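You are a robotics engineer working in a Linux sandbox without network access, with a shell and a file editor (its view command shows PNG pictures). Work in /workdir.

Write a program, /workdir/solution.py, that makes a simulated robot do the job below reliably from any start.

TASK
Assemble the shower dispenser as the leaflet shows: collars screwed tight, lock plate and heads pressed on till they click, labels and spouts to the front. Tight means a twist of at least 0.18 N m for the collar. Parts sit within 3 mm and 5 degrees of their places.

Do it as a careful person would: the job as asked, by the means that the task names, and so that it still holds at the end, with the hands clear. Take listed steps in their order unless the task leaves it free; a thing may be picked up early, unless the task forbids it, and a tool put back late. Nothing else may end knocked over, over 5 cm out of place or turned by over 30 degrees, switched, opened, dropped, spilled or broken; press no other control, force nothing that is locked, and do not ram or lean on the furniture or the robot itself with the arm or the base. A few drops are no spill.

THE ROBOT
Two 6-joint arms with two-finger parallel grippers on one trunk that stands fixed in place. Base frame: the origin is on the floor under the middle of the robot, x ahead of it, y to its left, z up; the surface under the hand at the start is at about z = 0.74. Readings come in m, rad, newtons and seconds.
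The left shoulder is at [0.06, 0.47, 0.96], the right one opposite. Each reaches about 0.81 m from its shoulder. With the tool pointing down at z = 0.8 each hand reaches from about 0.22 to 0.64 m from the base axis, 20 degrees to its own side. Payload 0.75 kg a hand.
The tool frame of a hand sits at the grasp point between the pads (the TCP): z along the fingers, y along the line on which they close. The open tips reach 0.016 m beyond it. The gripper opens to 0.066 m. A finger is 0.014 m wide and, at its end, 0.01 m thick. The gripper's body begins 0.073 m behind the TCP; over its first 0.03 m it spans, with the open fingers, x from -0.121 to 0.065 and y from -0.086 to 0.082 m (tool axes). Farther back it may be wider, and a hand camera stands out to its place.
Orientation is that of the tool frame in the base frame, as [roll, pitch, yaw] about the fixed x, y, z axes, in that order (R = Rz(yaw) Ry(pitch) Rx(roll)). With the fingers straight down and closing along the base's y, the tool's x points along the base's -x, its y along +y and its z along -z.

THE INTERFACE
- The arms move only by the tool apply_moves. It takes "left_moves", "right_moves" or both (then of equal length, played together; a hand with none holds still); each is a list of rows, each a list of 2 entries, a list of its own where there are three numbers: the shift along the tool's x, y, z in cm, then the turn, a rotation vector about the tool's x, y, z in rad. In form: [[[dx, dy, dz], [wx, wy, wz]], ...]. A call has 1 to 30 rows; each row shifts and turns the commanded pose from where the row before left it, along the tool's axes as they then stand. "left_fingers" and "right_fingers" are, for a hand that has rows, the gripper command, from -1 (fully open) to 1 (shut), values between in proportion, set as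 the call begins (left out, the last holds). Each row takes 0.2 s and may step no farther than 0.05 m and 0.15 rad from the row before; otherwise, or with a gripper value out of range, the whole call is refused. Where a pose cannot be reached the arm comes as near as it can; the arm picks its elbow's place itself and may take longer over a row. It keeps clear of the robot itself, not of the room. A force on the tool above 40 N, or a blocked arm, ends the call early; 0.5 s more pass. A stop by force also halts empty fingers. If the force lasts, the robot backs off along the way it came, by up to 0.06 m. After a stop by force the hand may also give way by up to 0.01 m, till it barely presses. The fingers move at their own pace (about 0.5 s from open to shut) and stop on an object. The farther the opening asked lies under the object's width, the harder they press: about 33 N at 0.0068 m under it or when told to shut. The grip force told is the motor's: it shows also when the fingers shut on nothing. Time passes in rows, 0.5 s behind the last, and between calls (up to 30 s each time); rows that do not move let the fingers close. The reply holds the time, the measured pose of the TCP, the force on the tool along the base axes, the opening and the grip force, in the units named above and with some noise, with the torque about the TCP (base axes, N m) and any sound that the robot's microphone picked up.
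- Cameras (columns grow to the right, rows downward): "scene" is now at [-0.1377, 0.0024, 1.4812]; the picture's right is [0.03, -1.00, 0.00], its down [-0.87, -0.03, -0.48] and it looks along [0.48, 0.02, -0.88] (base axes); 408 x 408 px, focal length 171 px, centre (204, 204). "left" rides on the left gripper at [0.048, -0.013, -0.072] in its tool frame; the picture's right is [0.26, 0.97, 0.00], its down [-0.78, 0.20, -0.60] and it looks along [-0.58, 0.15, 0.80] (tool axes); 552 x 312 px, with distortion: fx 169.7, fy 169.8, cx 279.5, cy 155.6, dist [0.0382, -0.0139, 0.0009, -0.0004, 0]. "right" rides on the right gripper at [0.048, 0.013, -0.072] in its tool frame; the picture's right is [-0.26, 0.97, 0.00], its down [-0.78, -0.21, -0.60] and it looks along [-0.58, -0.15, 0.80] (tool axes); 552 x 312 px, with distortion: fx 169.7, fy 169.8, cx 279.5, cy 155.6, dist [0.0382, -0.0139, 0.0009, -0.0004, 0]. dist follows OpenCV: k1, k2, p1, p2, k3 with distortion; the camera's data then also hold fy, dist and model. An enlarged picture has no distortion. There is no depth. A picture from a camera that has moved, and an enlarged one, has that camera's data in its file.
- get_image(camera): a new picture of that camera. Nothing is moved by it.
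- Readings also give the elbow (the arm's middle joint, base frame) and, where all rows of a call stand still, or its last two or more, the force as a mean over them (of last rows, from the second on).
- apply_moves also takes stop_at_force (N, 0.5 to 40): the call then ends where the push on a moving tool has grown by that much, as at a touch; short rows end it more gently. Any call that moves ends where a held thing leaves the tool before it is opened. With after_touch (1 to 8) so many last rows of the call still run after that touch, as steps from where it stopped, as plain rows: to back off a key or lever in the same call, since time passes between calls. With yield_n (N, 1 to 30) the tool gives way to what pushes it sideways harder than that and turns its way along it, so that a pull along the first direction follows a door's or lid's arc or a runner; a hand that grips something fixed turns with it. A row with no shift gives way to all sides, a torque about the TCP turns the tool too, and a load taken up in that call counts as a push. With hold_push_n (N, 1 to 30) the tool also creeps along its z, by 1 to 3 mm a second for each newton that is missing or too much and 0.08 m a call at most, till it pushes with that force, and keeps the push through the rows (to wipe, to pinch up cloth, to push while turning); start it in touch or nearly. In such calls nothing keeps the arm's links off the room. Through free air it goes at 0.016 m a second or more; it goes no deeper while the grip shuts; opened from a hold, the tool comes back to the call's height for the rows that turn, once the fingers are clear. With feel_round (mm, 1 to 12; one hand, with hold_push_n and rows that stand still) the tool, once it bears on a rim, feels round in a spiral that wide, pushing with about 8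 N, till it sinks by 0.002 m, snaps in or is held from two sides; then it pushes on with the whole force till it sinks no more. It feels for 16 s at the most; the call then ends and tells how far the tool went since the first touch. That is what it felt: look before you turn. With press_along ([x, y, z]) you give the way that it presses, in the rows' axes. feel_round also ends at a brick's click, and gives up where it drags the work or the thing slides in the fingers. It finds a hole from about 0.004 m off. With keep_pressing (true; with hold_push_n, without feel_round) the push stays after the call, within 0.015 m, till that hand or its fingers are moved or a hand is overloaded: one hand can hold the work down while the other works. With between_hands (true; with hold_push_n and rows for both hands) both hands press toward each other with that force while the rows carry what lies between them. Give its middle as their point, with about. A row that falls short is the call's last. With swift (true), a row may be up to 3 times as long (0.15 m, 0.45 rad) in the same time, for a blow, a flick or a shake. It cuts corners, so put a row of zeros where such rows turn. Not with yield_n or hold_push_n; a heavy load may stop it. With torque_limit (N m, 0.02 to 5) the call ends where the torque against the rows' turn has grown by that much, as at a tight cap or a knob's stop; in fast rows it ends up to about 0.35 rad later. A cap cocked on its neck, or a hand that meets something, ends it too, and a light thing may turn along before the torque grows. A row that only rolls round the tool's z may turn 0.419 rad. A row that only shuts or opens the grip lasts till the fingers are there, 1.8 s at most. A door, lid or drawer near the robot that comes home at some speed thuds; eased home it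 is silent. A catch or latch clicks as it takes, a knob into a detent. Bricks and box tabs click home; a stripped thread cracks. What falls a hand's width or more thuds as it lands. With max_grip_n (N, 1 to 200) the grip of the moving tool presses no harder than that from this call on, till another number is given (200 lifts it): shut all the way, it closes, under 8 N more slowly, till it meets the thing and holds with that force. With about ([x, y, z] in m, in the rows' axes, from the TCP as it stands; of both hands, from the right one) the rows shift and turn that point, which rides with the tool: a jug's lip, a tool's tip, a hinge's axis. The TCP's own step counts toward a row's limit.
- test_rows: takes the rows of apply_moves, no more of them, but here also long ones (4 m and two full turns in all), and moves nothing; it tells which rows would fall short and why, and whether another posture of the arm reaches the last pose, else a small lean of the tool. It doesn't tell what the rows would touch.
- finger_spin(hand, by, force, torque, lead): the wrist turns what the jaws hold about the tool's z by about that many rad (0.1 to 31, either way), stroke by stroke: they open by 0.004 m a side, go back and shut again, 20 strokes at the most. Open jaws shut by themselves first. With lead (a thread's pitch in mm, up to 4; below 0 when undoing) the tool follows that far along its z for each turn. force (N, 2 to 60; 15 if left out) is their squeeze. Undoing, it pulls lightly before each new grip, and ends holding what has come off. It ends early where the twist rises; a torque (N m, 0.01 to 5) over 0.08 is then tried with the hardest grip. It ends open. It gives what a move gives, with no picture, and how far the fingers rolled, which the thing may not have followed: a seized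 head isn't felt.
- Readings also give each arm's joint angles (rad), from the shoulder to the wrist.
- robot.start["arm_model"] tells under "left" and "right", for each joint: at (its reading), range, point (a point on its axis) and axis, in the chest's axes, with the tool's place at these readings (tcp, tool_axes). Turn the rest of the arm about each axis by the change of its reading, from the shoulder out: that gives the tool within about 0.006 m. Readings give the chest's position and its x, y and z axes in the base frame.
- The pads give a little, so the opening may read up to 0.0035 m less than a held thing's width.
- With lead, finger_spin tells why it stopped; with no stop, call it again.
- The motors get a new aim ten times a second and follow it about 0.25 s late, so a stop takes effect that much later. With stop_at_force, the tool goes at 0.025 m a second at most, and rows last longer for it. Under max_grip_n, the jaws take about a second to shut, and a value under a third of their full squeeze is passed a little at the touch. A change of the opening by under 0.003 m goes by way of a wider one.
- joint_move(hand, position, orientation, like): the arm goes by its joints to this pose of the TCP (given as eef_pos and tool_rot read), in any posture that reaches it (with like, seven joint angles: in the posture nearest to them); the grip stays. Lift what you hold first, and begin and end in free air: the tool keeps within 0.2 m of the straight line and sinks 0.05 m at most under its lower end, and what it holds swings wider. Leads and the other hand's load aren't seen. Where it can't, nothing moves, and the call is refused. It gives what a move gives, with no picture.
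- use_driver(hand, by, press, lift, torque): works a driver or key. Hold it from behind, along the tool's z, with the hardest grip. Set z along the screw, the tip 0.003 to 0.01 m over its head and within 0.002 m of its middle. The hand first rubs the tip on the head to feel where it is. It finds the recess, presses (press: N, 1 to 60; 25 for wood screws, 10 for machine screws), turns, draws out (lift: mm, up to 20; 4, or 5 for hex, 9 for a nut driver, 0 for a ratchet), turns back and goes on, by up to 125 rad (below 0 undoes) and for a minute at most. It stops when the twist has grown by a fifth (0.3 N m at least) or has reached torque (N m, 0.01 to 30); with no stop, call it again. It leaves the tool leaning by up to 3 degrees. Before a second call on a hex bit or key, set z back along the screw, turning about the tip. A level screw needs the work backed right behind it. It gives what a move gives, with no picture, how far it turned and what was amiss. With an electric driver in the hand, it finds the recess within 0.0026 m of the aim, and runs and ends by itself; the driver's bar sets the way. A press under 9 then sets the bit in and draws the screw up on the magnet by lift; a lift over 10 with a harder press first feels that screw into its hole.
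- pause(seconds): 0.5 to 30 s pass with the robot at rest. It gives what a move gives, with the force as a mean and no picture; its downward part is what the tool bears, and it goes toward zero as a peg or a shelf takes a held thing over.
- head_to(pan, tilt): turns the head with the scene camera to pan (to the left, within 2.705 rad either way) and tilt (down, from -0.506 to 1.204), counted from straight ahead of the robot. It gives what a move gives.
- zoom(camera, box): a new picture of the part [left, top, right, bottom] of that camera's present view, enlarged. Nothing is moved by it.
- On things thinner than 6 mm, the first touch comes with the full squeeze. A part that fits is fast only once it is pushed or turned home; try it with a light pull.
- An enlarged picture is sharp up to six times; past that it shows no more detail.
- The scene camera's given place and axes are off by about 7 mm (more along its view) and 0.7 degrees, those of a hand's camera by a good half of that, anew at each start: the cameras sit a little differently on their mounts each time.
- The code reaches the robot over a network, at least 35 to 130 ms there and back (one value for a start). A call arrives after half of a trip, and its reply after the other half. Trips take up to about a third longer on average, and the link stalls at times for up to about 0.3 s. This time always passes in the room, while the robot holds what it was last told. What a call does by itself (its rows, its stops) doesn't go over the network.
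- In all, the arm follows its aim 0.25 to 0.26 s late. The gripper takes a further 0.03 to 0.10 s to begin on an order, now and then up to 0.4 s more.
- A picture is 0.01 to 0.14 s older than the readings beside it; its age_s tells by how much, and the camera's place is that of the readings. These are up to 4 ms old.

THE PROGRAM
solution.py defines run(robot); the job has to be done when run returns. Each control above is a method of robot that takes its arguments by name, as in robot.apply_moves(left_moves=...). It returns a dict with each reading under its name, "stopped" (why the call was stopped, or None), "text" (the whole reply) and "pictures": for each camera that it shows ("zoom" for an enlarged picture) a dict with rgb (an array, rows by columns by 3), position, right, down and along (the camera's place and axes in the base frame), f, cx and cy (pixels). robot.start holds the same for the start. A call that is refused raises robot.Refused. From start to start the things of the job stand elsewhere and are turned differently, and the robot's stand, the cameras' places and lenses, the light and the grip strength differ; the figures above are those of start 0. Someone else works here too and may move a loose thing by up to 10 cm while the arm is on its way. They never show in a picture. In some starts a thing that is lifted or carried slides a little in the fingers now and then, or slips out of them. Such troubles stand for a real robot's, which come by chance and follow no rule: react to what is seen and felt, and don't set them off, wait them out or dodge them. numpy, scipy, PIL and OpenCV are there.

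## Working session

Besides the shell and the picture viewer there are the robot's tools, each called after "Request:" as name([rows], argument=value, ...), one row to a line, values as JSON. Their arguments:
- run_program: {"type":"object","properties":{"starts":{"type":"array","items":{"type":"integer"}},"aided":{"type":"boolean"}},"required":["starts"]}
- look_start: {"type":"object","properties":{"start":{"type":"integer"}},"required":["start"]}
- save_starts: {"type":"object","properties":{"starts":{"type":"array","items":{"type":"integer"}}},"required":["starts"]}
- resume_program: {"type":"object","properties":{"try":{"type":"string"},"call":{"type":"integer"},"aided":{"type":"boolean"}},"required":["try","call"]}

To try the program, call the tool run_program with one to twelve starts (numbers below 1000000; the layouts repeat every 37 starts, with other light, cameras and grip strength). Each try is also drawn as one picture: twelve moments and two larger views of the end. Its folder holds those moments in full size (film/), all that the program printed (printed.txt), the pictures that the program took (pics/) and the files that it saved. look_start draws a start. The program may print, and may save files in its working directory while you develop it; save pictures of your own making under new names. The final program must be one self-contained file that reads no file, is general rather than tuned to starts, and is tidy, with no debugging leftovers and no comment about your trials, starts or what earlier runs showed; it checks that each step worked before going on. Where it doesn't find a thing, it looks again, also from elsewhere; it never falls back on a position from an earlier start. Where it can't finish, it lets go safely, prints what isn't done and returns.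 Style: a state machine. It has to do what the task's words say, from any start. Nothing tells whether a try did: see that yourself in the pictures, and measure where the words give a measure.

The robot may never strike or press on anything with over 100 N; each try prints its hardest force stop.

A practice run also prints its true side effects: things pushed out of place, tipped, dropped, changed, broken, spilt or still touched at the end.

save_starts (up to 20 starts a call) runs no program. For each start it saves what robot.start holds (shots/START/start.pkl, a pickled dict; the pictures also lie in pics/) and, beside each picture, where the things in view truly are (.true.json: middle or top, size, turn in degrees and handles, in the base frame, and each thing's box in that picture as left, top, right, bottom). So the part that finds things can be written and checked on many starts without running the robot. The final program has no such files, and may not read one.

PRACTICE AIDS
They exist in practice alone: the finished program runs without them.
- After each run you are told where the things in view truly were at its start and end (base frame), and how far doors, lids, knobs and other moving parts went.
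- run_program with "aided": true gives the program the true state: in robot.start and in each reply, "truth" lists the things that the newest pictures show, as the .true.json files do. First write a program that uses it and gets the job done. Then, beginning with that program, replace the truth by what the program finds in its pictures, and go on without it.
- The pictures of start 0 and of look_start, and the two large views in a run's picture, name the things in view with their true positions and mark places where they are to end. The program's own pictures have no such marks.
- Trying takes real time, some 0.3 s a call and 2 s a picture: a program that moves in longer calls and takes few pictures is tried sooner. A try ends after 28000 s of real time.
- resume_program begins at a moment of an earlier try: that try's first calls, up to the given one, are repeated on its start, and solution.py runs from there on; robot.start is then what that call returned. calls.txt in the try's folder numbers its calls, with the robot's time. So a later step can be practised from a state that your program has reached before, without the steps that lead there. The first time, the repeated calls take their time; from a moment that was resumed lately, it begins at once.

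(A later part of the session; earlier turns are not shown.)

```bash
cd /workdir; cat src/c_*.py src/d_*.py
```

```text
# ---------------------------------------------------------------- the arms' kinematics

DOWN = np.diag([-1.0, 1.0, -1.0])
UPPER_ARM, UPPER_BEND, FOREARM, HAND = np.hypot(0.3, 0.06), np.arctan2(0.06, 0.3), 0.3, 0.2
JOINT_LOW = vec(-2.6, -1.2, 0.36, -2.8, 0.3, -2.98)
JOINT_HIGH = vec(2.6, 1.19, 2.75, 2.8, 2.12, 2.98)
JOINT_AXES = (2, 1, 1, 2, 1, 2)
LINKS = np.array([[0, 0, 0], [0.06, 0, 0.3], [0, 0, FOREARM], [0, 0, 0], [0, 0, 0], [0, 0, HAND]])


def about(axis, angle):
    """Rotation matrices about a coordinate axis, for any array of angles."""
    i, j = (axis + 1) % 3, (axis + 2) % 3
    R = np.zeros(np.shape(angle) + (3, 3))
    R[..., axis, axis] = 1
    R[..., i, i] = R[..., j, j] = np.cos(angle)
    R[..., j, i] = np.sin(angle)
    R[..., i, j] = -R[..., j, i]
    return R


def forward(q):
    """The tool's pose from the shoulder, and each joint's place and axis, for any array of postures."""
    R, p = np.eye(3), np.zeros(q.shape[:-1] + (3,))
    places, axes = [], []
    for j, axis in enumerate(JOINT_AXES):
        R = R @ about(axis, q[..., j])
        places.append(p)
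        axes.append(R[..., axis])
        p = p + R @ LINKS[j]
    return frame(R, p), np.stack(places, -2), np.stack(axes, -2)


def backward(T):
    """The postures for tool poses given from the shoulder, and how far inside the joints' limits they lie."""
    wrist = T[..., :3, 3] - HAND * T[..., :3, 2]
    far = length(wrist)
    bend = np.arccos(np.clip((far ** 2 - UPPER_ARM ** 2 - FOREARM ** 2) / (2 * UPPER_ARM * FOREARM), -1, 1))
    swing = np.arctan2(wrist[..., 1], wrist[..., 0])
    lift = (np.arccos(wrist[..., 2] / far) - UPPER_BEND
            - np.arctan2(FOREARM * np.sin(bend), UPPER_ARM + FOREARM * np.cos(bend)))
    elbow = bend + UPPER_BEND
    R = np.swapaxes(about(2, swing) @ about(1, lift + elbow), -1, -2) @ T[..., :3, :3]
    q = np.stack([swing, lift, elbow, np.arctan2(R[..., 1, 2], R[..., 0, 2]),
                  np.arccos(np.clip(R[..., 2, 2], -1, 1)), np.arctan2(R[..., 2, 1], -R[..., 2, 0])], -1)
    return q, (np.minimum(q - JOINT_LOW, JOINT_HIGH - q) * vec(1, 3, 1, 1, 1, 1)).min(-1)
# ---------------------------------------------------------------- one arm: where it truly is, and how to move it

STILL = [[0.0, 0.0, 0.0], [0.0, 0.0, 0.0]]
OPEN = 66 * MM
STIFFNESS = vec(260, 260, 260, 60, 80, 20)


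class Trouble(Exception):
    """A step did not work out."""


class Drift:
    """How far the tool lies from where the motors read it: a Gaussian process over the arm's postures, made of
    offsets of the mount, the joints and the tool, of sag, and of a local rest."""

    SIZES = np.r_[[9 * MM] * 3, [0.7 * DEG] * 3, [0.5 * DEG] * 6, [3 * MM] * 3, [2.5 * DEG] * 3, [1.5 * DEG] * 3]
    LOCAL = spread(1.5, 1.5, 1.5, 0.5, 0.5, 0.5)

    def __init__(self):
        self.postures, self.errors, self.noise = np.zeros((0, 6)), np.zeros((0, 6)), []
        self.basis, self.weights, self.precision = np.zeros((0, len(self.SIZES))), np.zeros(0), np.zeros((0, 0))

    def terms(self, q):
        T, places, axes = forward(q)
        R, p = T[..., :3, :3], T[..., :3, 3]
        eye, zero = np.broadcast_to(np.eye(3), R.shape), np.zeros(R.shape)
        joints = np.concatenate([np.cross(axes, p[..., None, :] - places), axes], -1)
        Rt = np.swapaxes(R, -1, -2)
        rows = [np.concatenate([eye, zero], -1), np.concatenate([np.cross(eye, p[..., None, :]), eye], -1), joints,
                np.concatenate([Rt, zero], -1), np.concatenate([zero, Rt], -1),
                joints[..., [1, 2, 4], :] * joints[..., [1, 2, 4], 2:3]]
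        return np.swapaxes(np.concatenate(rows, -2), -1, -2) * self.SIZES

    def kinship(self, q):
        return np.exp(-length((q[..., None, :] - self.postures) * vec(1, 1, 1, 0.6, 0.6, 0.4)) / 0.7)

    def learn(self, q, error, noise):
        """The newest sighting is taken at its word, as the things around were placed by it too."""
        self.postures, self.errors = np.vstack([self.postures, q])[-60:], np.vstack([self.errors, error])[-60:]
        self.noise = [older + self.LOCAL * 0.004 for older in self.noise[-59:]] + [noise]
        self.basis = np.vstack(self.terms(self.postures))
        K = self.basis @ self.basis.T + np.kron(self.kinship(self.postures), self.LOCAL)
        K += block_diag(*self.noise[:-1], 0.02 * noise)
        self.precision = np.linalg.inv(K)
        self.weights = self.precision @ self.errors.ravel()

    def mean(self, q):
        return (self.terms(q) @ (self.basis.T @ self.weights)
                + self.kinship(q) @ self.weights.reshape(-1, 6) @ self.LOCAL)

    def doubt(self, q):
        terms = self.terms(q)
        link = terms @ self.basis.T + np.kron(self.kinship(q), self.LOCAL)
        return terms @ terms.T + 1.02 * self.LOCAL - link @ self.precision @ link.T


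class Arm:
    """Poses are those of the real tool in the board's frame; postures are what the motors read."""

    def __init__(self, robot, side):
        self.robot, self.side = robot, side
        self.sign = 1 if side == 'left' else -1
        chest = frame(np.array(robot.start['chest axes']).T, robot.start['chest position'])
        self.shoulder = shift(*carry(chest, robot.start['arm_model'][side]['point'][1]))
        self.mount = self.shoulder
        self.parking = backward(frame(turn(self.sign * 20 * DEG * Z) @ DOWN, (0.14, self.sign * 0.11, 0.16)))[0]
        self.drift = Drift()
        self.tool = Body()
        self.camera = Body(parent=self.tool)
        self.fingers = [Body(finger_shape(k), parent=self.tool, blur=2 * MM) for k in (-1, 1)]
        self.calibrated, self.attempts, self.mountings = False, 0, []
        self.shut, self.held_width, self.clicks = False, 0.0, 0
        self.read(robot.start)
        self.aim = self.q
        self.camera.local = inv(self.told) @ View(robot.start['pictures'][side], None).told

    def read(self, reply):
        R = Rotation.from_euler('xyz', reply[self.side + '_tool_rot']).as_matrix()
        self.locate(frame(R, reply[self.side + '_eef_pos']))
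        self.width = reply[self.side + '_width']
        for finger, k in zip(self.fingers, (-1, 1)):
            finger.local = shift(y=k * self.width / 2)
        self.reply = reply

    def read_camera(self, told):
        """The camera's place in a picture is a later reading of the tool's pose than that of the last move."""
        self.mountings.append(inv(self.told) @ told)
        first = self.mountings[0]
        self.locate(told @ inv(nudged(first, np.median(offset(first, np.array(self.mountings)), 0))))

    def locate(self, told):
        self.told = told
        self.q = backward(inv(self.shoulder) @ told)[0]
        self.tool.local = self.pose()

    @property
    def parked(self):
        return np.abs(self.q - self.parking).max() < 0.1

    @property
    def twist(self):
        """The torque against a clockwise turn about the fingers' axis."""
        return -self.told[:3, 2] @ self.reply[self.side + '_moment']

    def pose(self, q=None):
        q = self.q if q is None else q
        return self.mount @ nudged(forward(q)[0], self.drift.mean(q))

    def posture(self, T, rounds=3):
        T = inv(self.mount) @ T
        q, room = backward(T)
        for _ in range(rounds):
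            q, room = backward(nudged(T, -self.drift.mean(q)))
        return q, room

    @staticmethod
    def play(q):
        """Half the band in which friction holds each joint still; the shoulder's grows with its load."""
        reach = length(forward(q)[0][:2, 3])
        return vec(1.8, 26 * reach, 6.0, 2.0, 3.2, 2.0) * 1e-3

    def follow(self, path, width=None, touch=False, wait=0, **options):
        """Plays a list of postures. Each joint is aimed beyond its goal by its play, so that it gets there.
        Where the tool may touch something, all that is left of the way is counted as wound up in the joints."""
        aims, start, last, slack = [self.aim], self.q, self.q, self.aim - self.q
        for q in path:
            moves = np.abs(q - last) > 0.8e-3
            slack = np.where(moves, np.sign(q - last) * self.play(q), slack)
            if len(aims) == 1 and len(path) > 1:
                aims.append(last + slack)
            last = np.where(moves, q, last)
            aims.append(last + slack)
        rows = self.rows(aims) + [STILL] * wait
        for i in range(0, len(rows), 30):
            if self.call(rows[i:i + 30], width, **options)['stopped']:
                return False
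        self.aim = aims[-1]
        if not touch:
            play = self.play(self.q)
            self.aim = self.q + np.where(np.abs(self.q - start) > 2.5e-3, slack, np.clip(self.aim - self.q, -play, play))
        return True

    @staticmethod
    def rows(aims):
        aims = np.vstack(aims[:1] + [np.linspace(a, b, int(np.abs(b - a).max() / 0.5) + 2)[1:] for a, b in zip(aims, aims[1:])])
        rows, poses = [], forward(aims)[0]
        for A, B in zip(poses, poses[1:]):
            step = offset(np.eye(4), inv(A) @ B)
            n = int(max(length(step[:3]) / 0.049, length(step[3:]) / 0.148)) + 1
            rows += [[(100 / n * turn(-step[3:] * i / n) @ step[:3]).tolist(), (step[3:] / n).tolist()] for i in range(n)]
        return rows

    def call(self, rows, width=None, **options):
        options[self.side + '_moves'] = rows
        if width is not None:
            options[self.side + '_fingers'] = float(np.clip(1 - 2 * width / OPEN, -1, 1))
            self.shut, self.held_width = width == 0, 0.0
        self.read(self.robot.apply_moves(**options))
        heard = self.reply['text'].partition('heard:')[2].partition('\n')[0]
        self.clicks += 'snap' in heard or 'click' in heard
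        if self.reply['stopped']:
            self.aim = self.q
        if self.width < self.held_width - 3.5 * MM:
            self.held_width = self.width
            raise Trouble('the part has slipped in the %s hand' % self.side)
        return self.reply

    def grip(self, width):
        """Shuts the fingers, and tells whether they hold something of that width."""
        self.call([STILL] * 4, 0.0, max_grip_n=200)
        self.held_width = self.width
        return abs(self.width - width + 1.5 * MM) < 4 * MM

    def open(self, width):
        self.call([STILL] * 3, width)

    def line(self, goal, step=8 * MM):
        """The postures along a straight way from here to a pose."""
        here = self.pose()
        way = offset(here, goal)
        n = int(max(length(way[:3]) / step, length(way[3:]) / 0.1)) + 1
        return self.posture(nudged(here, way * np.arange(1, n + 1)[:, None] / n))

    def glide(self, goal, **options):
        path, play = self.line(goal)
        if play.min() < -0.05 or np.abs(np.diff(np.vstack([self.q, path]), axis=0)).max() > 0.7:
            return False
        return self.follow(path, **options)

    def press(self, most):
        """Presses straight down, harder and harder, till something clicks; then eases off. Tells whether it did."""
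        clicks, start = self.clicks, self.q
        tool, places, axes = forward(start)
        give = -np.cross(axes, tool[:3, 3] - places)[:, 2] / STIFFNESS
        for force in np.arange(6, most, 4):
            if self.clicks > clicks or length(vec(*self.reply[self.side + '_ft_force'])) > 32:
                break
            if not self.follow([start + force * give], touch=True, wait=1):
                break
        self.call(self.rows([self.aim, self.q]))
        self.aim = self.q
        return self.clicks > clicks

    def feel(self):
        """Feels round for a hole under a held part that bears on its rim."""
        self.call([STILL] * 2, hold_push_n=12, feel_round=4, press_along=(-self.pose()[2, :3]).tolist())
        self.aim = self.q

    def miss(self, goal, point=(0, 0, 0)):
        """What is left to go: the shift of a point that rides with the tool, and the turn."""
        here = self.pose()
        return carry(goal, point) - carry(here, point), offset(here, goal)[3:]

    def settle(self, goal, point=(0, 0, 0), across=1.0 * MM, height=1.5 * MM, angle=0.8 * DEG, tries=8):
        for _ in range(tries):
            away, askew = self.miss(goal, point)
            if length(away[:2]) < across and abs(away[2]) < height and length(askew) < angle:
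                return True
            q, room = self.posture(goal)
            if room < -0.08 or not self.follow([q]):
                return False
        return False
```

```bash
cd /workdir; cat src/e_*.py src/f_*.py
```

```text
# ---------------------------------------------------------------- what things look like (mm)
# The board's frame has its origin on the board under the bracket's middle; the dispenser's front faces -x.

BOARD = vec(-85, -390, 225, 390)
TABLE_Z = -10
POCKETS = {'green': 64, 'blue': 0, 'orange': -64}
POST_Y, POST_TOP = 108, 101
FLOOR, RIM, NECK_TOP = 8, 31.8, 106
RACK_X, RACK_YS, RACK_TOP = 170, (180, 240, 300), 94
PEG_X, PEG_YS, PEG_TOP = 160, (-215, -275, -335), 12
COLLAR_YS = (-195, -255, -315)
PLATE_REST = (165, -30, 14)


def board_shape():
    s = Shape(2.5)
    x0, y0, x1, y1 = BOARD + vec(6, 6, -6, -6)
    s.loop([(x0, y0, 0), (x1, y0, 0), (x1, y1, 0), (x0, y1, 0)])
    s.box((*BOARD[:2], TABLE_Z), (*BOARD[2:], -2), edges='')
    s.box((RACK_X - 25, 145.5, RACK_TOP - 7.3), (RACK_X + 25, 334.5, RACK_TOP), edges='tb')
    for y in (145.5, 327.3):
        s.box((RACK_X - 25, y, 0), (RACK_X + 25, y + 7.2, RACK_TOP - 7.3), edges='v')
    for y in (-100, 40):
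        s.box((130, y - 5, 0), (200, y + 5, PLATE_REST[2]), edges='tv')
    for y in PEG_YS:
        s.drum(PEG_X, y, 8.6, 0, PEG_TOP, edges='tv')
        s.drum(PEG_X, y, 3.5, PEG_TOP, 20, edges='')
    return s


def bracket_shape():
    s = Shape(2.0)
    s.box((-34.1, -119.3, 0), (34.1, 119.3, 7.8), edges='t')
    s.box((-28.5, -93.5, FLOOR), (28.5, 93.5, RIM), edges='tv')
    for y in POCKETS.values():
        s.loop([(-26, y - 26, RIM), (26, y - 26, RIM), (26, y + 26, RIM), (-26, y + 26, RIM)])
    for y in (-POST_Y, POST_Y):
        s.drum(0, y, 5.8, FLOOR, POST_TOP, edges='tv')
        s.drum(0, y, 2.9, POST_TOP, 108, edges='v')
        s.drum(0, y, 2.9, 108, 112, top=1.3, edges='tv')
    return s


def shelf_shape():
    """The robot's own base plate, in the base frame."""
    s = Shape(6.0)
    s.line((177, -450, 835), (177, 450, 835))
    s.box((-100, -750, 790), (177, 750, 835), edges='')
    return s


def leaflet_shape():
    s = Shape(5.0)
    foot, slope = vec(-96, 0, 0), vec(134, 0, 265)
    front = unit(np.cross(slope, Y))
    for share in (0, 0.47, 0.9, 1):
        s.line(foot + share * slope - 205 * Y, foot + share * slope + 205 * Y, front, front)
    for y in (-210, -100, 0, 100, 210):
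        s.line(foot + y * Y, foot + 0.9 * slope + y * Y, front, front)
    s.solid([corner + y * Y for corner in (foot, foot + slope, -foot) for y in (-210, 210)])
    return s


def bottle_shape():
    s = Shape(2.0)
    s.box((-25, -25, 0), (25, 25, 92), radius=3.9)
    s.drum(0, 0, 12, 92, NECK_TOP, edges='tv')
    s.ring(0, 0, NECK_TOP, 8.4, out=-1)
    return s


def pump_shape():
    s = Shape(1.0)
    s.drum(0, 0, 11.5, 0, 1.9, edges='tb')
    s.drum(0, 0, 5.95, 1.9, 19, edges='tv')
    s.drum(0, 0, 3.8, 19, 30.1, edges='tv')
    s.drum(0, 0, 3.8, 30.1, 32, edges='t', top=2.7)
    s.drum(0, 0, 7.5, -26.5, 0, edges='bv')
    s.drum(0, 0, 2.5, -88, -26.5, edges='bv')
    return s


def collar_shape():
    s = Shape(1.0)
    s.drum(0, 0, 15.95, 0, 16)
    s.ring(0, 0, 13, 15.95)
    s.ring(0, 0, 16, 6.7, out=-1)
    return s


def plate_shape():
    s = Shape(1.5)
    s.box((-23, -119, 0), (23, 119, 5))
    for y, r in [(y, 17.15) for y in POCKETS.values()] + [(-POST_Y, 3.3), (POST_Y, 3.3)]:
        s.ring(0, y, 5, r, out=-1)
    return s


def head_shape():
    s = Shape(1.0, dark=True)
    s.drum(0, 0, 12.28, 10, 21, radius=1.7, edges='tv')
    s.ring(0, 0, 10, 12.28, -1)
    s.drum(0, 0, 7.74, 0, 10, edges='bv')
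    s.ring(0, 0, 0, 3.9, -1, -1)
    s.box((-39.6, -4.06, 13), (-10, 4.06, 19.45), radius=0.3)
    return s


def finger_shape(side):
    """In the tool's axes, from the plane of the finger's pad."""
    s = Shape(1.0)
    inner, back, flank = -side * Y, unit(vec(0, 50 * side, 16.1)), unit(vec(50, 0, 12.1))
    for k in (-1, 1):
        s.line((5.55 * k, 0.42 * side, 16), (14.73 * k, 3.0 * side, -25), inner, flank * (k, 1, 1))
        s.line((5.55 * k, 1.85 * side, 16), (14.73 * k, 18.1 * side, -25), back, flank * (k, 1, 1))
        s.line((0, 1.6 * side, -2.75), (5.36 * k, 3.0 * side, -25), inner, inner)
    s.line((-5.55, 0.42 * side, 16), (5.55, 0.42 * side, 16), inner, Z)
    sections = ((5.55, 0.42, 1.85, 16), (16.7, 3.6, 21.7, -34), (30, 3.6, 50, -75))
    for pair in (sections[:2], sections[1:]):
        s.solid([(k * x, side * y, z) for x, *ys, z in pair for y in ys for k in (-1, 1)])
    return s
# ---------------------------------------------------------------- the loose parts, and how to find one in pictures


def ramp(value, low, high):
    return np.clip((value - low) / (high - low), 0, 1)


def tint(view, colour):
    """How much each pixel has one of the parts' colours, judged against the colour of the board's mat."""
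    if colour not in view.maps:
        r, g, b = np.moveaxis(np.log(view.smooth + 6) - np.log(view.mat + 6).astype(np.float32), 2, 0)
        pale = ramp(np.hypot(r - g - 0.15, b - g + 0.1), 0.4, 0.25)
        view.maps[colour] = {
            'green': lambda: ramp(2 * g - r - b, 0.25, 0.6) * ramp(g - r, 0.05, 0.2),
            'blue': lambda: ramp(b - r, 0.4, 0.65) * ramp(b - g, 0.1, 0.25),
            'orange': lambda: ramp(r - b, 0.9, 1.25) * ramp(r, -0.3, 0.1) * ramp(r - g, 0.95, 0.8),
            'white': lambda: ramp(r + g + b, 0.3, 1.2) * pale,
            'black': lambda: ramp(r + g + b, -0.3, -1.3) * pale}[colour]().astype(np.float32)
    return view.maps[colour]


def tinted_edges(view, colour, blur):
    if (colour, blur) not in view.maps:
        own = cv2.GaussianBlur(grain(tint(view, colour), 0.12), (0, 0), blur) * max(1.0, blur / 1.5)
        view.maps[colour, blur] = 0.6 * view.edges(blur) + 0.4 * own
    return view.maps[colour, blur]


def ground(P):
    """The height of the board or the table under each point."""
    (x0, y0, x1, y1), x, y = BOARD * MM, P[..., 0], P[..., 1]
    return np.where((x > x0) & (x < x1) & (y > y0) & (y < y1), 0, TABLE_Z * MM)


def around(radius, heights, count=6, phase=0.0):
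    angles = phase + np.arange(count) * 2 * np.pi / count
    return np.array([(radius * np.cos(a), radius * np.sin(a), z) for z in heights for a in angles]) * MM


class Kind:
    """A kind of part. Its core is a few points that show its colour; rests are the ways it can lie (turns about
    x and then y, in degrees), stands those in which it can be set down; homes are the holders it may be in; it
    looks the same after a turn by its period."""

    def __init__(self, name, shape, core, rests, stands, period, homes=()):
        self.name, self.shape, self.core, self.period = name, shape, core, period
        self.rests, self.stands = (spin(Y, np.array(turns)[:, 1] * DEG) @ spin(X, np.array(turns)[:, 0] * DEG)
                                   for turns in (rests, stands))
        self.homes = [shift(*vec(*place) * MM) for place in homes]
        corners = shape.corners()
        self.hull = corners[ConvexHull(corners).vertices]
        self.skin = np.vstack([self.hull[::len(self.hull) // 16 + 1], shape.table[::len(shape.table) // 40, :3]])
        self.bounds = np.array([corners.min(0), corners.max(0)])
        self.middle = self.bounds.mean(0)
        self.radius = length(corners - self.middle).max()

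    def grounded(self, poses):
        P = carry(poses, self.hull)
        return shift(z=(ground(P) - P[..., 2]).max(-1)) @ poses

    def centre(self, poses):
        return poses[..., :3, :3] @ self.middle + poses[..., :3, 3]

    def turned(self, poses, rotvecs):
        """Poses turned about the part's middle."""
        return nudged(poses @ shift(*self.middle), np.concatenate([0 * rotvecs, rotvecs], -1)) @ shift(*-self.middle)


BOTTLE = Kind('bottle', bottle_shape(), np.vstack([around(28, (7, 85), 4, np.pi / 4), around(9, (99,), 3)]),
              [(0, 0)] * 3 + [(90, 0)] * 3 + [(a, b) for a in (15, 35, 50, 65, 78) for b in (-15, 0, 15)],
              [(0, 0), (90, 0), (-90, 0), (0, 90), (0, -90)], np.pi / 2)
PUMP = Kind('pump', pump_shape(), np.vstack([around(7, (1,), 4), around(0, (-20, -8, 10, 16, 26), 1)]),
            [(96, 0), (83, 0), (60, 0), (40, 0)], [(96, 0)], 0, [(RACK_X, y, RACK_TOP) for y in RACK_YS])
COLLAR = Kind('collar', collar_shape(), around(12, (14,), 8),
              [(0, 0)] * 3 + [(180, 0), (90, 0), (25, 0)], [(0, 0), (90, 0)], 0, [(-5, y, 0) for y in COLLAR_YS])
PLATE = Kind('plate', plate_shape(), np.array([(x, y, 4) for x in (-15, 15) for y in (-110, -90, -32, 32, 90, 110)]) * MM,
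             [(0, 0), (0, 0), (4, 0), (9, 0), (0, 18)], [(0, 0)], np.pi, [PLATE_REST])
HEAD = Kind('head', head_shape(), np.vstack([around(8, (16,), 5), np.array([(x, 0, 17) for x in (-18, -26, -34)]) * MM]),
            [(0, 0), (0, -21), (93, -12), (-93, -12)] * 2 + [(20, -10), (-20, -10), (0, 30), (50, -20), (-50, -20), (180, 0)],
            [(0, 0), (90, -12), (-90, -12)], 2 * np.pi, [(PEG_X, y, PEG_TOP) for y in PEG_YS])


PLAY = spread(0.7, 0.7, 0.4, 0.5, 0.5, 1)


class Thing(Body):
    def __init__(self, kind, colour):
        super().__init__(kind.shape, kind.homes[len(kind.homes) // 2] if kind.homes else np.eye(4))
        self.kind, self.colour = kind, colour
        self.name = colour + ' ' + kind.name if kind is BOTTLE else kind.name
        self.found = self.sure = self.fast = self.level = False
        self.seat = None
        self.doubt = spread(20, 20, 20, 20, 20, 20)
        self.credit, self.presses = 0.0, 0
        self.faces = np.zeros(4)
        self.mishaps, self.eyes = {}, []

    @property
    def centre(self):
        return self.kind.centre(self.pose)

    @property
    def held(self):
        return self.parent is not None and self.seat is None

    def prior(self):
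        """Where the part is expected on what carries it, and how closely. In a seat it only stirs within the play."""
        if self.seat and self.seat.done:
            return nudged(self.local, 0.05 * offset(self.local, self.seat.middle())), 0.9 * self.doubt + 0.1 * PLAY
        return self.resting(self.doubt + spread(0.3, 0.1 if self.held else 0.3, 0.3, 0.3, 0.4, 0.3))

    def resting(self, doubt):
        """The pose and a doubt about it; a small part that seems nearly to stand on the ground or a holder does so."""
        if self.parent is None and self.kind in (HEAD, COLLAR) and lean(self.local) < 7 * DEG:
            pose = self.kind.turned(self.local, np.cross(self.local[:3, 2], Z))
            homes = [home[2, 3] for home in self.kind.homes if length(offset(home, pose)[:2]) < 4 * MM]
            gap = min((floor - pose[2, 3] for floor in homes + [ground(pose[:3, 3])]), key=abs)
            if abs(gap) < 4 * MM:
                free = np.diag([1, 1, 0, 0, 0, 1])
                return shift(z=gap) @ pose, free @ doubt @ free + spread(0.2, 0.2, 0.4, 0.4, 0.4, 0.2)
        return self.local, doubt

    def labelled(self):
        """Whether it is known which side has the label, if any; the part's axes are turned to have it in front."""
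        if self.kind is not BOTTLE:
            return True
        k = self.faces.argmax()
        second, best = np.sort(self.faces)[-2:]
        if best >= 0 and best > 3 * second:
            self.local, self.faces = self.local @ spin(Z, k * np.pi / 2), np.roll(self.faces, -k)
            return True
        if best != 0:
            self.faces = np.zeros(4)
        return False


class Clues:
    """What one view tells of a part within some distance of a point: how far off the known bodies are at each
    pixel, where the part's colour stands out, and the rays through those pixels that no known body accounts for."""

    def __init__(self, view, thing, blockers, near, within):
        self.view, self.thing = view, thing
        self.eye = view.camera.pose[:3, 3]
        v, u = np.mgrid[1:view.rgb.shape[0]:3, 1:view.rgb.shape[1]:3]
        rays = view.rays(np.c_[u.ravel(), v.ravel()])
        far = ranges(blockers, self.eye, rays).reshape(u.shape).astype(np.float32)
        self.far = cv2.erode(far, np.ones((3, 3))) + 8 * MM
        way = (self.eye[2] - 10 * MM) / np.maximum(-rays[:, 2], 0.05)
        close = length((self.eye + rays * way[:, None] - near)[:, :2]) < within
        colour = tint(view, thing.colour)[v, u]
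        size = thing.kind.radius * view.f[0] / length(self.eye - near) / 3
        self.colour = np.clip(1.4 * (colour - 0.9 * cv2.GaussianBlur(colour, (0, 0), min(size, 30))), 0, 1)
        self.rays = rays[close & (self.far.ravel() > way) & (self.colour.ravel() > 0.35)]
        self.some = RANDOM.permutation(self.rays)[:30].astype(np.float32)

    def shown(self, Q):
        uv = self.view.pixels(Q)
        return uv, self.view.holds(uv) & (length(Q) < sample(self.far, (uv - 1) / 3))

    def guesses(self, count):
        """Resting poses that put some point of the part's core on one of the rays."""
        kind = self.thing.kind
        rays = RANDOM.choice(self.rays, count)
        rest = spin(Z, RANDOM.uniform(-np.pi, np.pi, count)) @ RANDOM.choice(kind.rests, count)
        anchor = (rest[:, :3, :3] @ RANDOM.choice(kind.core, count)[..., None])[..., 0]
        height = anchor[:, 2] - (rest[:, 2, :3] @ kind.hull.T).min(1)
        spots = np.zeros((count, 3))
        for _ in range(2):
            spots = self.eye + rays * ((height + ground(spots) - self.eye[2]) / np.minimum(rays[:, 2], -0.05))[:, None]
        return kind.grounded(frame(p=spots - anchor) @ rest)

    def colouring(self, local):
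        """How far the part has its colour at each pose (in the camera's axes); a bottle also has to cover the rays."""
        kind = self.thing.kind
        uv, shown = self.shown(carry(local, kind.core.astype(np.float32)))
        merit = 0.35 * dot(sample(self.colour, (uv - 1) / 3), shown) / (shown.sum(1) + 1.5)
        if kind is BOTTLE:
            rays = np.moveaxis(self.some @ self.view.camera.pose[:3, :3] @ local[:, :3, :3], 2, 0) + 1e-9
            low, high = ((bound - inv(local)[:, :3, 3]).T[..., None] / rays for bound in kind.bounds)
            merit += 0.4 * np.sum(np.minimum(low, high).max(0) < np.maximum(low, high).min(0), 1) / (len(self.some) + 1)
        return merit

    def edging(self, local, blur):
        """How well the picture's edges run along the part's at each pose."""
        shape, view = self.thing.shape, self.view
        P, T, facing, _ = shape.outline(inv(local)[:, :3, 3], np.linspace(0, len(shape.table) - 1, 90).astype(int))
        uv, shown = self.shown(carry(local, P))
        ways = doubled(view.pixels(carry(local, P + 0.5 * MM * T)) - uv)
        pixels = blur * view.f[0] / np.median(length(local[:, :3, 3]))
        edges = tinted_edges(view, self.thing.colour, float(np.clip(round(2 * pixels) / 2, 1, 6)))
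        shown &= facing
        return dot(dot(sample(edges, uv), ways), shown) / (0.7 * shown.sum(1) + 0.3 * facing.sum(1) + 3)


def likeness(clues, poses, blur=None):
    """A quick measure of how well each of many poses fits the pictures: by colour, and with a blur (m) by edges."""
    total, weights = np.zeros((2, len(poses)))
    for clue in clues:
        local = (inv(clue.view.camera.pose) @ poses).astype(np.float32)
        middle = clue.thing.kind.centre(local)
        weight = clue.view.holds(clue.view.pixels(middle), 10) * clue.view.f[0] / length(middle)
        some = np.flatnonzero(weight)
        if len(some):
            total[some] += weight[some] * (clue.colouring(local[some]) + (clue.edging(local[some], blur) if blur else 0))
        weights += weight
    return total / (weights + 0.05 * weights.max() + 1e-9)


def refine(thing, views, blockers, covariance, search=False):
    """Fits a part to the pictures from its present pose, and tells how well they bear it out (0 to 1)."""
    start, blockers = thing.local, blockers + [thing]
    if search:
        seek(views, [thing], blockers, thing, covariance)
    thing.doubt = fit(views, [thing], blockers, {thing: (start, covariance)})[thing]
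    return credit(thing, views, blockers)


def relocate(mover, views, blockers, covariance):
    """Tries a pose farther off for a body with all that rides on it, and keeps it if it fits clearly better."""
    start, group = mover.local, [body for body in blockers if body.rides(mover)]
    before = support(views, group, blockers)[0]
    if before < 0.8:
        seek(views[-1:], group, blockers, mover, covariance)
        fit(views, group, blockers, {mover: (start, covariance)})
        if support(views, group, blockers)[0] > before + 0.06:
            return True
    mover.local = start
    return False


def credit(thing, views, blockers):
    others = [body for body in blockers if body is not thing]
    share, count = support(views, [thing], others + [thing], evenly=True)
    whole = sum(trace.count for trace in trace_all(views, [thing], [thing]))
    core = carry(thing.pose, thing.kind.core)
    colour = np.concatenate([sample(tint(view, thing.colour), view.project(core[view.sees(core, others)])) for view in views])
    return share * (0.7 + 0.3 * ramp(colour.sum() / (len(colour) + 0.5), 0.1, 0.6)) * min(1, 2.2 * count / (whole + 20)) ** 0.5


def intrudes(kind, poses, bodies):
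    """Whether a part at each pose would reach into one of the bodies."""
    points = carry(poses, np.vstack([kind.core, kind.middle]))
    inside = np.zeros(len(poses), bool)
    for body in bodies:
        inside |= body.shape.outside(carry(inv(body.pose), points)).min(1) < -1.0 * MM
    return inside


def sift(thing, views, clues, poses, blockers, grounded):
    """Improves the likeliest of many poses of a part, on the ground or off it. Gives a few, each with its credit."""
    kind, solid = thing.kind, blockers if grounded else []
    poses = poses[np.argsort(-likeness(clues, poses) - 0.12 * RANDOM.random(len(poses)))[:2000]]

    def vary(poses):
        steps = RANDOM.standard_normal((len(poses), 6)) * size
        steps[:, 3:] *= 1.2 / kind.radius
        steps[:, 3:5] *= RANDOM.random((len(poses), 1)) < 0.4
        poses = frame(p=steps[:, :3]) @ kind.turned(poses, steps[:, 3:])
        return kind.grounded(poses) if grounded else poses

    for size, keep in ((5, 80), (3.5, 50), (2.5, 30), (1.8, 20), (1.2, 14), (0.8, 10)):
        size *= np.sqrt(kind.radius / 0.06) * MM
        poses = poses[~intrudes(kind, poses, solid)]
        if not len(poses):
            return []
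        poses = climb(lambda trials: likeness(clues, trials, 0.6 * size), poses, vary, keep, 20)
    results, tried, before = [], [], (thing.local, thing.doubt)
    for pose in poses[np.argsort(-likeness(clues, poses, 0.6 * size))]:
        if len(tried) < 4 and not any(apart(kind, pose, other) < 2 * MM for other in tried):
            tried.append(pose)
            thing.local = pose
            merit = refine(thing, showing(views, thing.centre), blockers, spread(4, 4, 1, 3, 3, 6))
            results.append((merit * (1 - 0.6 * intrudes(kind, thing.local[None], solid)[0]), thing.local))
    thing.local, thing.doubt = before
    return results


def hunt(thing, views, blockers, near, within):
    """Seeks a part lying on the ground within some distance of a point."""
    clues = [Clues(view, thing, blockers, near, within) for view in views]
    most = max(len(clue.rays) for clue in clues)
    if most < 2:
        return []
    clues = [clue for clue in clues if len(clue.rays) > 0.1 * most]
    poses = np.concatenate([clue.guesses(int(5000 * len(clue.rays) / most)) for clue in clues])
    return sift(thing, views, clues, poses, blockers, True)


def perched(thing, views, blockers, seat):
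    """Seeks a part that has stayed askew on top of its seat."""
    clues = [Clues(view, thing, blockers, seat[:3, 3], 0.1) for view in showing(views, seat[:3, 3])]
    poses = shift(z=8 * MM) @ seat @ spin(Z, RANDOM.uniform(-np.pi, np.pi, 5000))
    tilt = np.arctan(0.4 * 44 * MM / max(thing.kind.radius, 44 * MM)) / DEG
    results = sift(thing, views, clues, nudged(poses, scatter(spread(3, 3, 4, tilt, tilt, 1), len(poses))), blockers, False)
    return [(0.9 * merit, pose) for merit, pose in results if -2 * MM < pose[2, 3] - seat[2, 3] < 25 * MM]


def showing(views, point):
    return [view for view in views if view.holds(view.project(point), -20)] or views[:1]


def aligned(kind, pose, like):
    """Of the poses in which a part looks the same, the one nearest to another."""
    R = pose[:3, :3].T @ like[:3, :3]
    angle = np.arctan2(R[1, 0] - R[0, 1], R[0, 0] + R[1, 1])
    return pose @ spin(Z, angle - wrap(angle, kind.period) if kind.period else angle)


def apart(kind, A, B):
    """How far a part's farthest corner lies between two poses."""
    return length(carry(aligned(kind, A, B), kind.hull) - carry(B, kind.hull)).max()


def on_holder(thing, views, blockers, home):
    """The credit and the pose of a part if it is in a holder, turned as fits best."""
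    before, views = (thing.local, thing.doubt), showing(views, home[:3, 3])
    if thing.kind is HEAD:
        poses = home @ spin(Z, np.arange(0, 360, 5) * DEG)
        clues = [Clues(view, thing, blockers, home[:3, 3], 0.1) for view in views]
        home = poses[likeness(clues, poses, 1.2 * MM).argmax()]
    thing.local = inv(thing.base) @ home
    result = refine(thing, views, blockers, spread(1, 1, 0.5, 1, 1, 3), search=True), thing.local
    thing.local, thing.doubt = before
    return result
```

```bash
cd /workdir; cat src/g_*.py
```

```text
# ---------------------------------------------------------------- what is known of the table, kept up by looking

GOOD, FAIR = 0.55, 0.42
MAT_POINTS = np.array([(x, y, 0) for x in range(-70, 211, 14) for y in range(-370, 371, 14)]) * MM
LABEL_POINTS = np.array([(-25, y, z) for y in (-12, -4, 4, 12) for z in (42, 51, 64, 73)]) * MM
CORNERS = np.array(list(product((-1, 1), repeat=3)))
PLAIN_POINTS = np.array([(-25, y, z) for y in (-12, -4, 4, 12) for z in (12, 19, 26, 86)]) * MM
SLID, WRENCHED = spread(4, 0.5, 4, 1.5, 4, 1.5), spread(3, 0.5, 3, 2, 10, 2)
JOLTED = spread(3, 3, 2, 3, 3, 5)
SHOVED, SLIDING = spread(12, 12, 0.05, 0.05, 0.05, 5), spread(10, 15, 0.01, 0.001, 0.001, 1.2)


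class Seat:
    """A place for a part, at a point (mm) of the bracket or of the part in the seat under it. The way in is straight
    down, with a halt to look and aim at each of the stations: a height over the seat, and the level of the part
    that has to be centred there. A part that is yet to be fastened rests higher by so much."""

    def __init__(self, bracket, name, kind, under, point, stations, rest=0):
        self.bracket, self.name, self.kind, self.under = bracket, name, kind, under
        self.point, self.stations, self.rest = vec(*point) * MM, np.array(stations) * MM, rest * MM
        self.part, self.done = None, False

    @property
    def on(self):
        return self.under.part if self.under else self.bracket

    @property
    def pose(self):
        return frame(p=carry(self.on.pose, self.point)) @ spin(Z, heading(self.bracket.pose))

    def takes(self, thing):
        """Whether the seat is ready and meant for a part."""
        return not self.part and self.on and thing.kind is self.kind and (self.kind is not BOTTLE or thing.name == self.name)

    def fill(self, thing):
        thing.attach(self.on)
        self.part, thing.seat = thing, self

    def middle(self):
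        """The pose of the seat's part, on what is under it, in the middle of its play."""
        return frame(p=self.point) @ spin(Z, heading(self.part.local))

    def confirm(self):
        part, gain = self.part, PLAY @ np.linalg.inv(PLAY + 4 * self.part.doubt)
        part.local, part.doubt = nudged(self.middle(), gain @ offset(self.middle(), part.local)), PLAY / 2
        self.done = True

    def empty(self):
        self.part.attach(None)
        self.part.seat, self.part.fast = None, False
        self.part, self.done = None, False

    def misfit(self, thing):
        """How far a part is beside the seat, how far above it, and by how much it is turned."""
        away = offset(self.pose, thing.pose if thing.kind is BOTTLE else aligned(thing.kind, thing.pose, self.pose))
        return length(away[:2]), away[2], length(away[3:])

    def yaw(self):
        return wrap(heading(self.part.pose) - heading(self.pose))

    def holds(self, thing):
        aside, above, askew = self.misfit(thing)
        return aside < 3.5 * MM and above < self.rest + 4.5 * MM and askew < 8 * DEG


def leaflet_steps(bracket):
    """The seats, step by step."""
    bottles = [Seat(bracket, colour + ' bottle', BOTTLE, None, (0, y, FLOOR), [(48, 0), (30, 0)]) for colour, y in POCKETS.items()]
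    pumps = [Seat(bracket, 'pump in the ' + under.name, PUMP, under, (0, 0, NECK_TOP), [(104, -88), (32, -26)]) for under in bottles]
    collars = [Seat(bracket, 'collar on the ' + under.name, COLLAR, under, (0, 0, 96), [(50, 16), (21, 16)], 8) for under in bottles]
    plate = Seat(bracket, 'lock plate', PLATE, None, (0, 0, POST_TOP), [(58, 0), (24, 0)], 3)
    heads = [Seat(bracket, 'head on the ' + under.name, HEAD, under, (0, 0, 21.5), [(42, 0), (18, 0)], 3.5) for under in pumps]
    return [bottles, pumps, collars, [plate], heads]


class World:
    def __init__(self, robot):
        self.robot = robot
        self.arms = [Arm(robot, 'left'), Arm(robot, 'right')]
        self.scene_camera = Body()
        self.board, self.bracket = Body(board_shape()), Body(bracket_shape())
        self.bracket.doubt = spread(0.5, 0.5, 0.01, 0.01, 0.01, 0.2)
        self.shelf, self.leaflet = Body(shelf_shape()), Body(leaflet_shape())
        self.things = ([Thing(BOTTLE, colour) for colour in POCKETS] + [Thing(PLATE, 'black')]
                       + [Thing(kind, colour) for kind, colour in ((PUMP, 'white'), (COLLAR, 'white'), (HEAD, 'black'))
                          for _ in POCKETS])
        self.steps = leaflet_steps(self.bracket)
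        self.seats = sum(self.steps, [])
        self.mats, self.phantoms = {}, []

    def bodies(self, but=None):
        return [self.board, self.bracket, self.shelf, self.leaflet] + [t for t in self.things if t.found and t is not but]

    def seat_under(self, thing):
        """The free seat in which a loose part seems to be, if any."""
        return next((seat for seat in self.seats if seat.takes(thing) and seat.holds(thing)), None)

    def borne_out(self, body, views, blockers):
        """Whether the views, if they show enough of it, agree with the place of a body and all that rides on it."""
        share, count = support(views, [other for other in blockers if other.rides(body)], blockers)
        return share > 0.35 or count < (50 if body is self.board else 120)

    def picture(self, name, camera, whole=None, points=None):
        """A camera's whole picture, or the part of it around some points, enlarged."""
        if whole is None:
            return View(self.robot.get_image(camera=name)['pictures'][name], camera)
        uv = np.clip(whole.project(points), 0, whole.size)
        size = whole.size * np.clip(((uv.max(0) - uv.min(0)) / whole.size).max(), 1 / 6, 0.6)
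        corner = np.clip((uv.max(0) + uv.min(0) - size) / 2, 0, whole.size - size)
        box = [int(v) for v in np.round(np.r_[corner, corner + size])]
        return View(self.robot.zoom(camera=name, box=box)['pictures']['zoom'], camera)

    def weigh_light(self, name, views, blockers):
        points = MAT_POINTS[views[0].sees(MAT_POINTS, blockers)]
        if len(points) > 25:
            self.mats[name] = np.median(sample(views[0].smooth, views[0].project(points)), 0)
        for view in views:
            view.mat = self.mats.get(name, self.mats['scene'])

    # ------------------------------------------------------------ through the scene camera

    def find_board(self):
        """Sets the board's frame: where the scene camera and the arms stand in it."""
        fixed, camera = [self.board, self.bracket], self.scene_camera
        whole = self.picture('scene', camera)
        camera.local = whole.told
        view = self.picture('scene', camera, whole, np.array([(0.15, -0.5, 0.75), (0.15, 0.55, 0.75), (0.8, 0, 0.75)]))
        x, y = np.mgrid[0.15:0.6:0.006, -0.25:0.3:0.006].reshape(2, -1)
        _, board = max((scan(view, fixed, shift(x, y, 0.75) @ spin(Z, yaw * DEG), 2.0)
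                        for yaw in (0, -4, 4, -8, 8)), key=lambda result: result[0])
        camera.local = inv(board) @ whole.told
        seek([view], fixed, fixed, camera, spread(8, 8, 8, 0.7, 0.7, 1.2))
        fit([view], fixed, fixed, {camera: (camera.local, spread(10, 10, 10, 1, 1, 1))})
        base = frame(p=camera.local[:3, 3]) @ spin(Z, heading(camera.local @ inv(whole.told))) @ frame(p=-whole.told[:3, 3])
        self.shelf.local = base
        self.leaflet.local = shift(0.42, 0, TABLE_Z * MM)
        for arm in self.arms:
            arm.mount = base @ arm.shoulder
            arm.locate(arm.told)
        fit([view], [self.shelf], [], {self.shelf: (base, spread(8, 1, 1, 0.1, 0.1, 0.7))}, (5, 5, 4, 2, 1))
        return self.borne_out(self.board, [view], fixed + [self.shelf])

    def follow_board(self, views):
        """Where the board has slid, moves all that does not stand on it the other way."""
        camera, blockers = self.scene_camera, self.bodies()
        start, before = camera.local, support(views, [self.board], blockers)[0]
        seek(views, [self.board], blockers, camera, SLIDING)
        fit(views, [self.board], blockers, {camera: (start, SLIDING)})
        if support(views, [self.board], blockers)[0] < before + 0.05:
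            camera.local = start
        moved = camera.local @ inv(start)
        for body in [self.shelf, self.leaflet] + [t for t in self.things if t.parent is None and ground(t.centre) < 0]:
            body.local = moved @ body.local
        for arm in self.arms:
            arm.mount = moved @ arm.mount
            arm.locate(arm.told)

    def find_bracket(self, views):
        """Seeks the bracket, with what is on it, within a hand's breadth or two of where it was."""
        bracket, blockers = self.bracket, self.bodies()
        group, start = [body for body in blockers if body.rides(bracket)], bracket.local
        if not self.borne_out(bracket, views, blockers):
            view, = self.scene_views([(-130, -250, 150, 250, 120)])
            x, y = np.mgrid[-0.13:0.13:0.004, -0.13:0.13:0.004].reshape(2, -1)
            _, bracket.local = max((scan(view, group, shift(x, y) @ start @ spin(Z, yaw * DEG), 1.5)
                                    for yaw in range(-45, 46, 3)), key=lambda result: result[0])
        relocate(bracket, views, blockers, SHOVED / 9)
        fit(views, group, blockers, {bracket: (bracket.local, SHOVED / 25)})
        bracket.doubt = SHOVED / 100
        if not self.borne_out(bracket, views, blockers):
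            bracket.local = start
            raise Trouble('the bracket is not to be seen')

    def find_leaflet(self):
        view, = self.scene_views([(280, -380, 520, 380, 280)])
        x, y = np.mgrid[0.3:0.56:0.005, -0.3:0.3:0.005].reshape(2, -1)
        _, pose = max((scan(view, [self.leaflet], shift(x, y, TABLE_Z * MM) @ spin(Z, yaw * DEG), 2.0)
                       for yaw in range(-24, 25, 3)), key=lambda result: result[0])
        self.leaflet.local = pose
        fit([view], [self.leaflet], [], {self.leaflet: (pose, spread(4, 4, 0.2, 0.05, 0.05, 2))})

    def scene_views(self, patches):
        """The whole picture and an enlarged one for each patch (x0, y0, x1, y1, height in mm)."""
        camera = self.scene_camera
        whole = self.picture('scene', camera)
        views = [self.picture('scene', camera, whole, MM * np.array([(x, y, z) for x in (x0, x1) for y in (y0, y1) for z in (0, top)]))
                 for x0, y0, x1, y1, top in patches]
        if len(views) > 1:
            self.follow_board(views)
        fit(views, [self.board, self.bracket], self.bodies(), {camera: (camera.local, spread(3, 3, 3, 0.3, 0.3, 0.3))})
        self.weigh_light('scene', [whole] + views, self.bodies())
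        return views

    def survey(self):
        """Finds everything that is not yet in its place. Tells whether the board is still where it was."""
        views = self.scene_views([(x0, y0, x0 + 240, y0 + 290, 70) for x0 in (-110, 120) for y0 in (-420, -140, 140)])
        if not self.borne_out(self.board, views, self.bodies()):
            return False
        self.find_bracket(views)
        loose = [t for t in self.things if t.parent is None]
        for thing in loose:
            if thing.found and credit(thing, views, self.bodies()) < 0.6 * min(thing.credit, GOOD):
                thing.found = thing.sure = False
        for thing in loose:
            if not thing.found:
                self.find(thing, views, thing.centre, 0.16)
                if thing.credit < GOOD:
                    self.find(thing, views, vec(0.15, 0, 0), 0.65, (thing.credit, thing.local))
                thing.sure = thing.credit > 0.7 and lean(thing.pose) < 3 * DEG
        self.read_labels(views)
        return True

    # ------------------------------------------------------------ through either camera

    def find(self, thing, views, near, within, rival=None):
        """Seeks a part afresh: on its holders, in or on its seats and lying loose. A rival pose has to be beaten.
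        What the scene camera takes for a part where a closer look has shown none counts for less."""
        kind, fingers = thing.kind, [f for arm in self.arms if views[0].camera is arm.camera for f in arm.fingers]
        blockers, results = self.bodies(but=thing) + fingers, [rival] if rival else []
        for home in kind.homes + [shift(z=seat.rest) @ seat.pose for seat in self.seats if seat.takes(thing)]:
            if length(home[:3, 3] - near) < within + 0.1 and not any(
                    t.kind is kind and length(t.pose[:3, 3] - home[:3, 3]) < 10 * MM for t in self.things if t in blockers):
                merit, pose = on_holder(thing, views, blockers, home)
                results.append((merit + 0.05 if merit > FAIR else 0.5 * merit, pose))
        if rival or max((merit for merit, _ in results), default=0) < 0.7:
            results += hunt(thing, views, blockers, near, within)
            for seat in self.seats:
                if seat.takes(thing) and length(kind.centre(seat.pose) - near) < 45 * MM:
                    results += perched(thing, views, blockers, seat.pose)
        for phantom in self.phantoms if not fingers else ():
            results = [(merit, pose) for merit, pose in results if merit > GOOD or length(kind.centre(pose) - phantom) > 30 * MM]
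        thing.credit, pose = max(results, key=lambda result: result[0], default=(0, thing.local))
        thing.found, thing.doubt = thing.credit > 0.25, spread(2, 2, 2, 2, 2, 2)
        if thing.found:
            pose = aligned(kind, pose, thing.local)
            thing.faces *= apart(kind, pose, thing.local) < 8 * MM
            thing.local = pose

    def read_labels(self, views, more=()):
        """Counts for each side of each bottle what speaks for the label being on it."""
        blockers = self.bodies() + list(more)
        for bottle, view, k in product([t for t in self.things if t.kind is BOTTLE and t.found and t.sure], views, range(4)):
            face = bottle.pose @ spin(Z, k * np.pi / 2)
            sight = view.camera.pose[:3, 3] - carry(face, LABEL_POINTS.mean(0))
            facing = unit(sight) @ -face[:3, 0]
            if facing < 0.22 or facing * view.f[0] / length(sight) < 200:
                continue
            label, plain = (view.project(P[view.sees(P, blockers)]) for P in (carry(face, LABEL_POINTS), carry(face, PLAIN_POINTS)))
            if len(label) >= 5:
                colour = sample(tint(view, bottle.colour), label)
                if np.median(colour) > 0.6:
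                    bottle.faces[k] -= 1
                elif colour.max() < 0.05 and np.sum(sample(tint(view, bottle.colour), plain) > 0.7) > max(2, 0.7 * len(plain)):
                    bottle.faces[k] += 1

    # ------------------------------------------------------------ through a hand's camera

    def calibrate(self, arm):
        """Finds how the camera sits on the hand, from where it sees the open fingers."""
        whole = self.picture(arm.side, arm.camera)
        arm.camera.local = nominal = inv(arm.told) @ whole.told
        points = carry(arm.tool.pose, np.array([(0, -48, 5), (0, 48, 5)]) * MM)
        views = [whole, self.picture(arm.side, arm.camera, whole, points)]
        fingers = [Body(finger.shape, finger.local, arm.tool) for finger in arm.fingers]
        covariance = spread(4, 4, 4, 0.25, 0.25, 0.25)
        seek(views[:1], fingers, fingers, arm.camera, covariance)
        seek(views[1:], fingers, fingers, arm.camera, covariance / 25)
        fit(views, fingers, fingers, {arm.camera: (nominal, covariance)})
        arm.calibrated = support(views[1:], fingers, fingers)[0] > 0.7
        return arm.calibrated

    def look(self, arm, focus=(), points=None):
        """Takes a whole and an enlarged picture, and fits the tool's pose and the parts in focus to them."""
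        whole = self.picture(arm.side, arm.camera)
        arm.read_camera(whole.told)
        tool, bracket, blockers = arm.tool, self.bracket, self.bodies() + arm.fingers
        expected, doubt = tool.local, arm.drift.doubt(arm.q) + spread(0.7, 0.7, 0.7, 0.3, 0.3, 0.3)
        things = [t for t in self.things if t in focus or (t.found and t.sure and not t.held)]
        marks, results = [self.board, bracket] + [t for t in things if t.sure and not t.held], []
        for wider in (1, 6, 30):
            tool.local = expected
            seek([whole], marks, blockers, tool, wider * doubt)
            fit([whole], marks, blockers, {tool: (expected, 4 * wider * doubt)}, (1.4, 1.0))
            results.append((support([whole], marks, blockers)[0] - 0.05 * len(results), wider, tool.local))
            if results[-1][0] > GOOD:
                break
        _, wider, tool.local = max(results, key=lambda result: result[0])
        if points is None and focus:
            points = carry(focus[0].pose, focus[0].kind.hull)
        views = [whole]
        if points is not None:
            views.append(self.picture(arm.side, arm.camera, whole, (points[:, None] + 9 * MM * CORNERS).reshape(-1, 3)))
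        self.weigh_light(arm.side, views, blockers)
        priors = {thing: thing.prior() for thing in things}
        priors[bracket] = bracket.local, bracket.doubt + spread(0.3, 0.3, 0.01, 0.01, 0.01, 0.15)
        priors[tool] = expected, (3 + wider) * doubt
        before = {body: body.local for body in things + [bracket]}
        doubts = fit(views, [self.board, bracket] + things, blockers, priors)
        suspects = {t: t.doubt + (SLID if t.held else JOLTED) for t in focus if not (t.seat and t.seat.done)}
        if not self.borne_out(bracket, [whole], blockers):
            suspects = {bracket: SHOVED}
        moved = {body: body.resting(wide) if body in things else (body.local, wide)
                 for body, wide in suspects.items() if relocate(body, views, blockers, wide)}
        if moved:
            doubts = fit(views, [self.board, bracket] + things, blockers, {**priors, **moved})
        if not (self.borne_out(self.board, [whole], blockers) and self.borne_out(bracket, [whole], blockers)):
            tool.local = expected
            for body, local in before.items():
                body.local = local
            raise Trouble('the %s camera does not show the board and the bracket where they were' % arm.side)
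        for body in before:
            body.doubt = doubts[body]
        arm.drift.learn(arm.q, offset(forward(arm.q)[0], inv(arm.mount) @ tool.local), doubts[tool])
        arm.locate(arm.told)
        for thing in focus:
            thing.credit = credit(thing, views[-1:], blockers)
        self.read_labels(views[-1:], arm.fingers)
        return views
```

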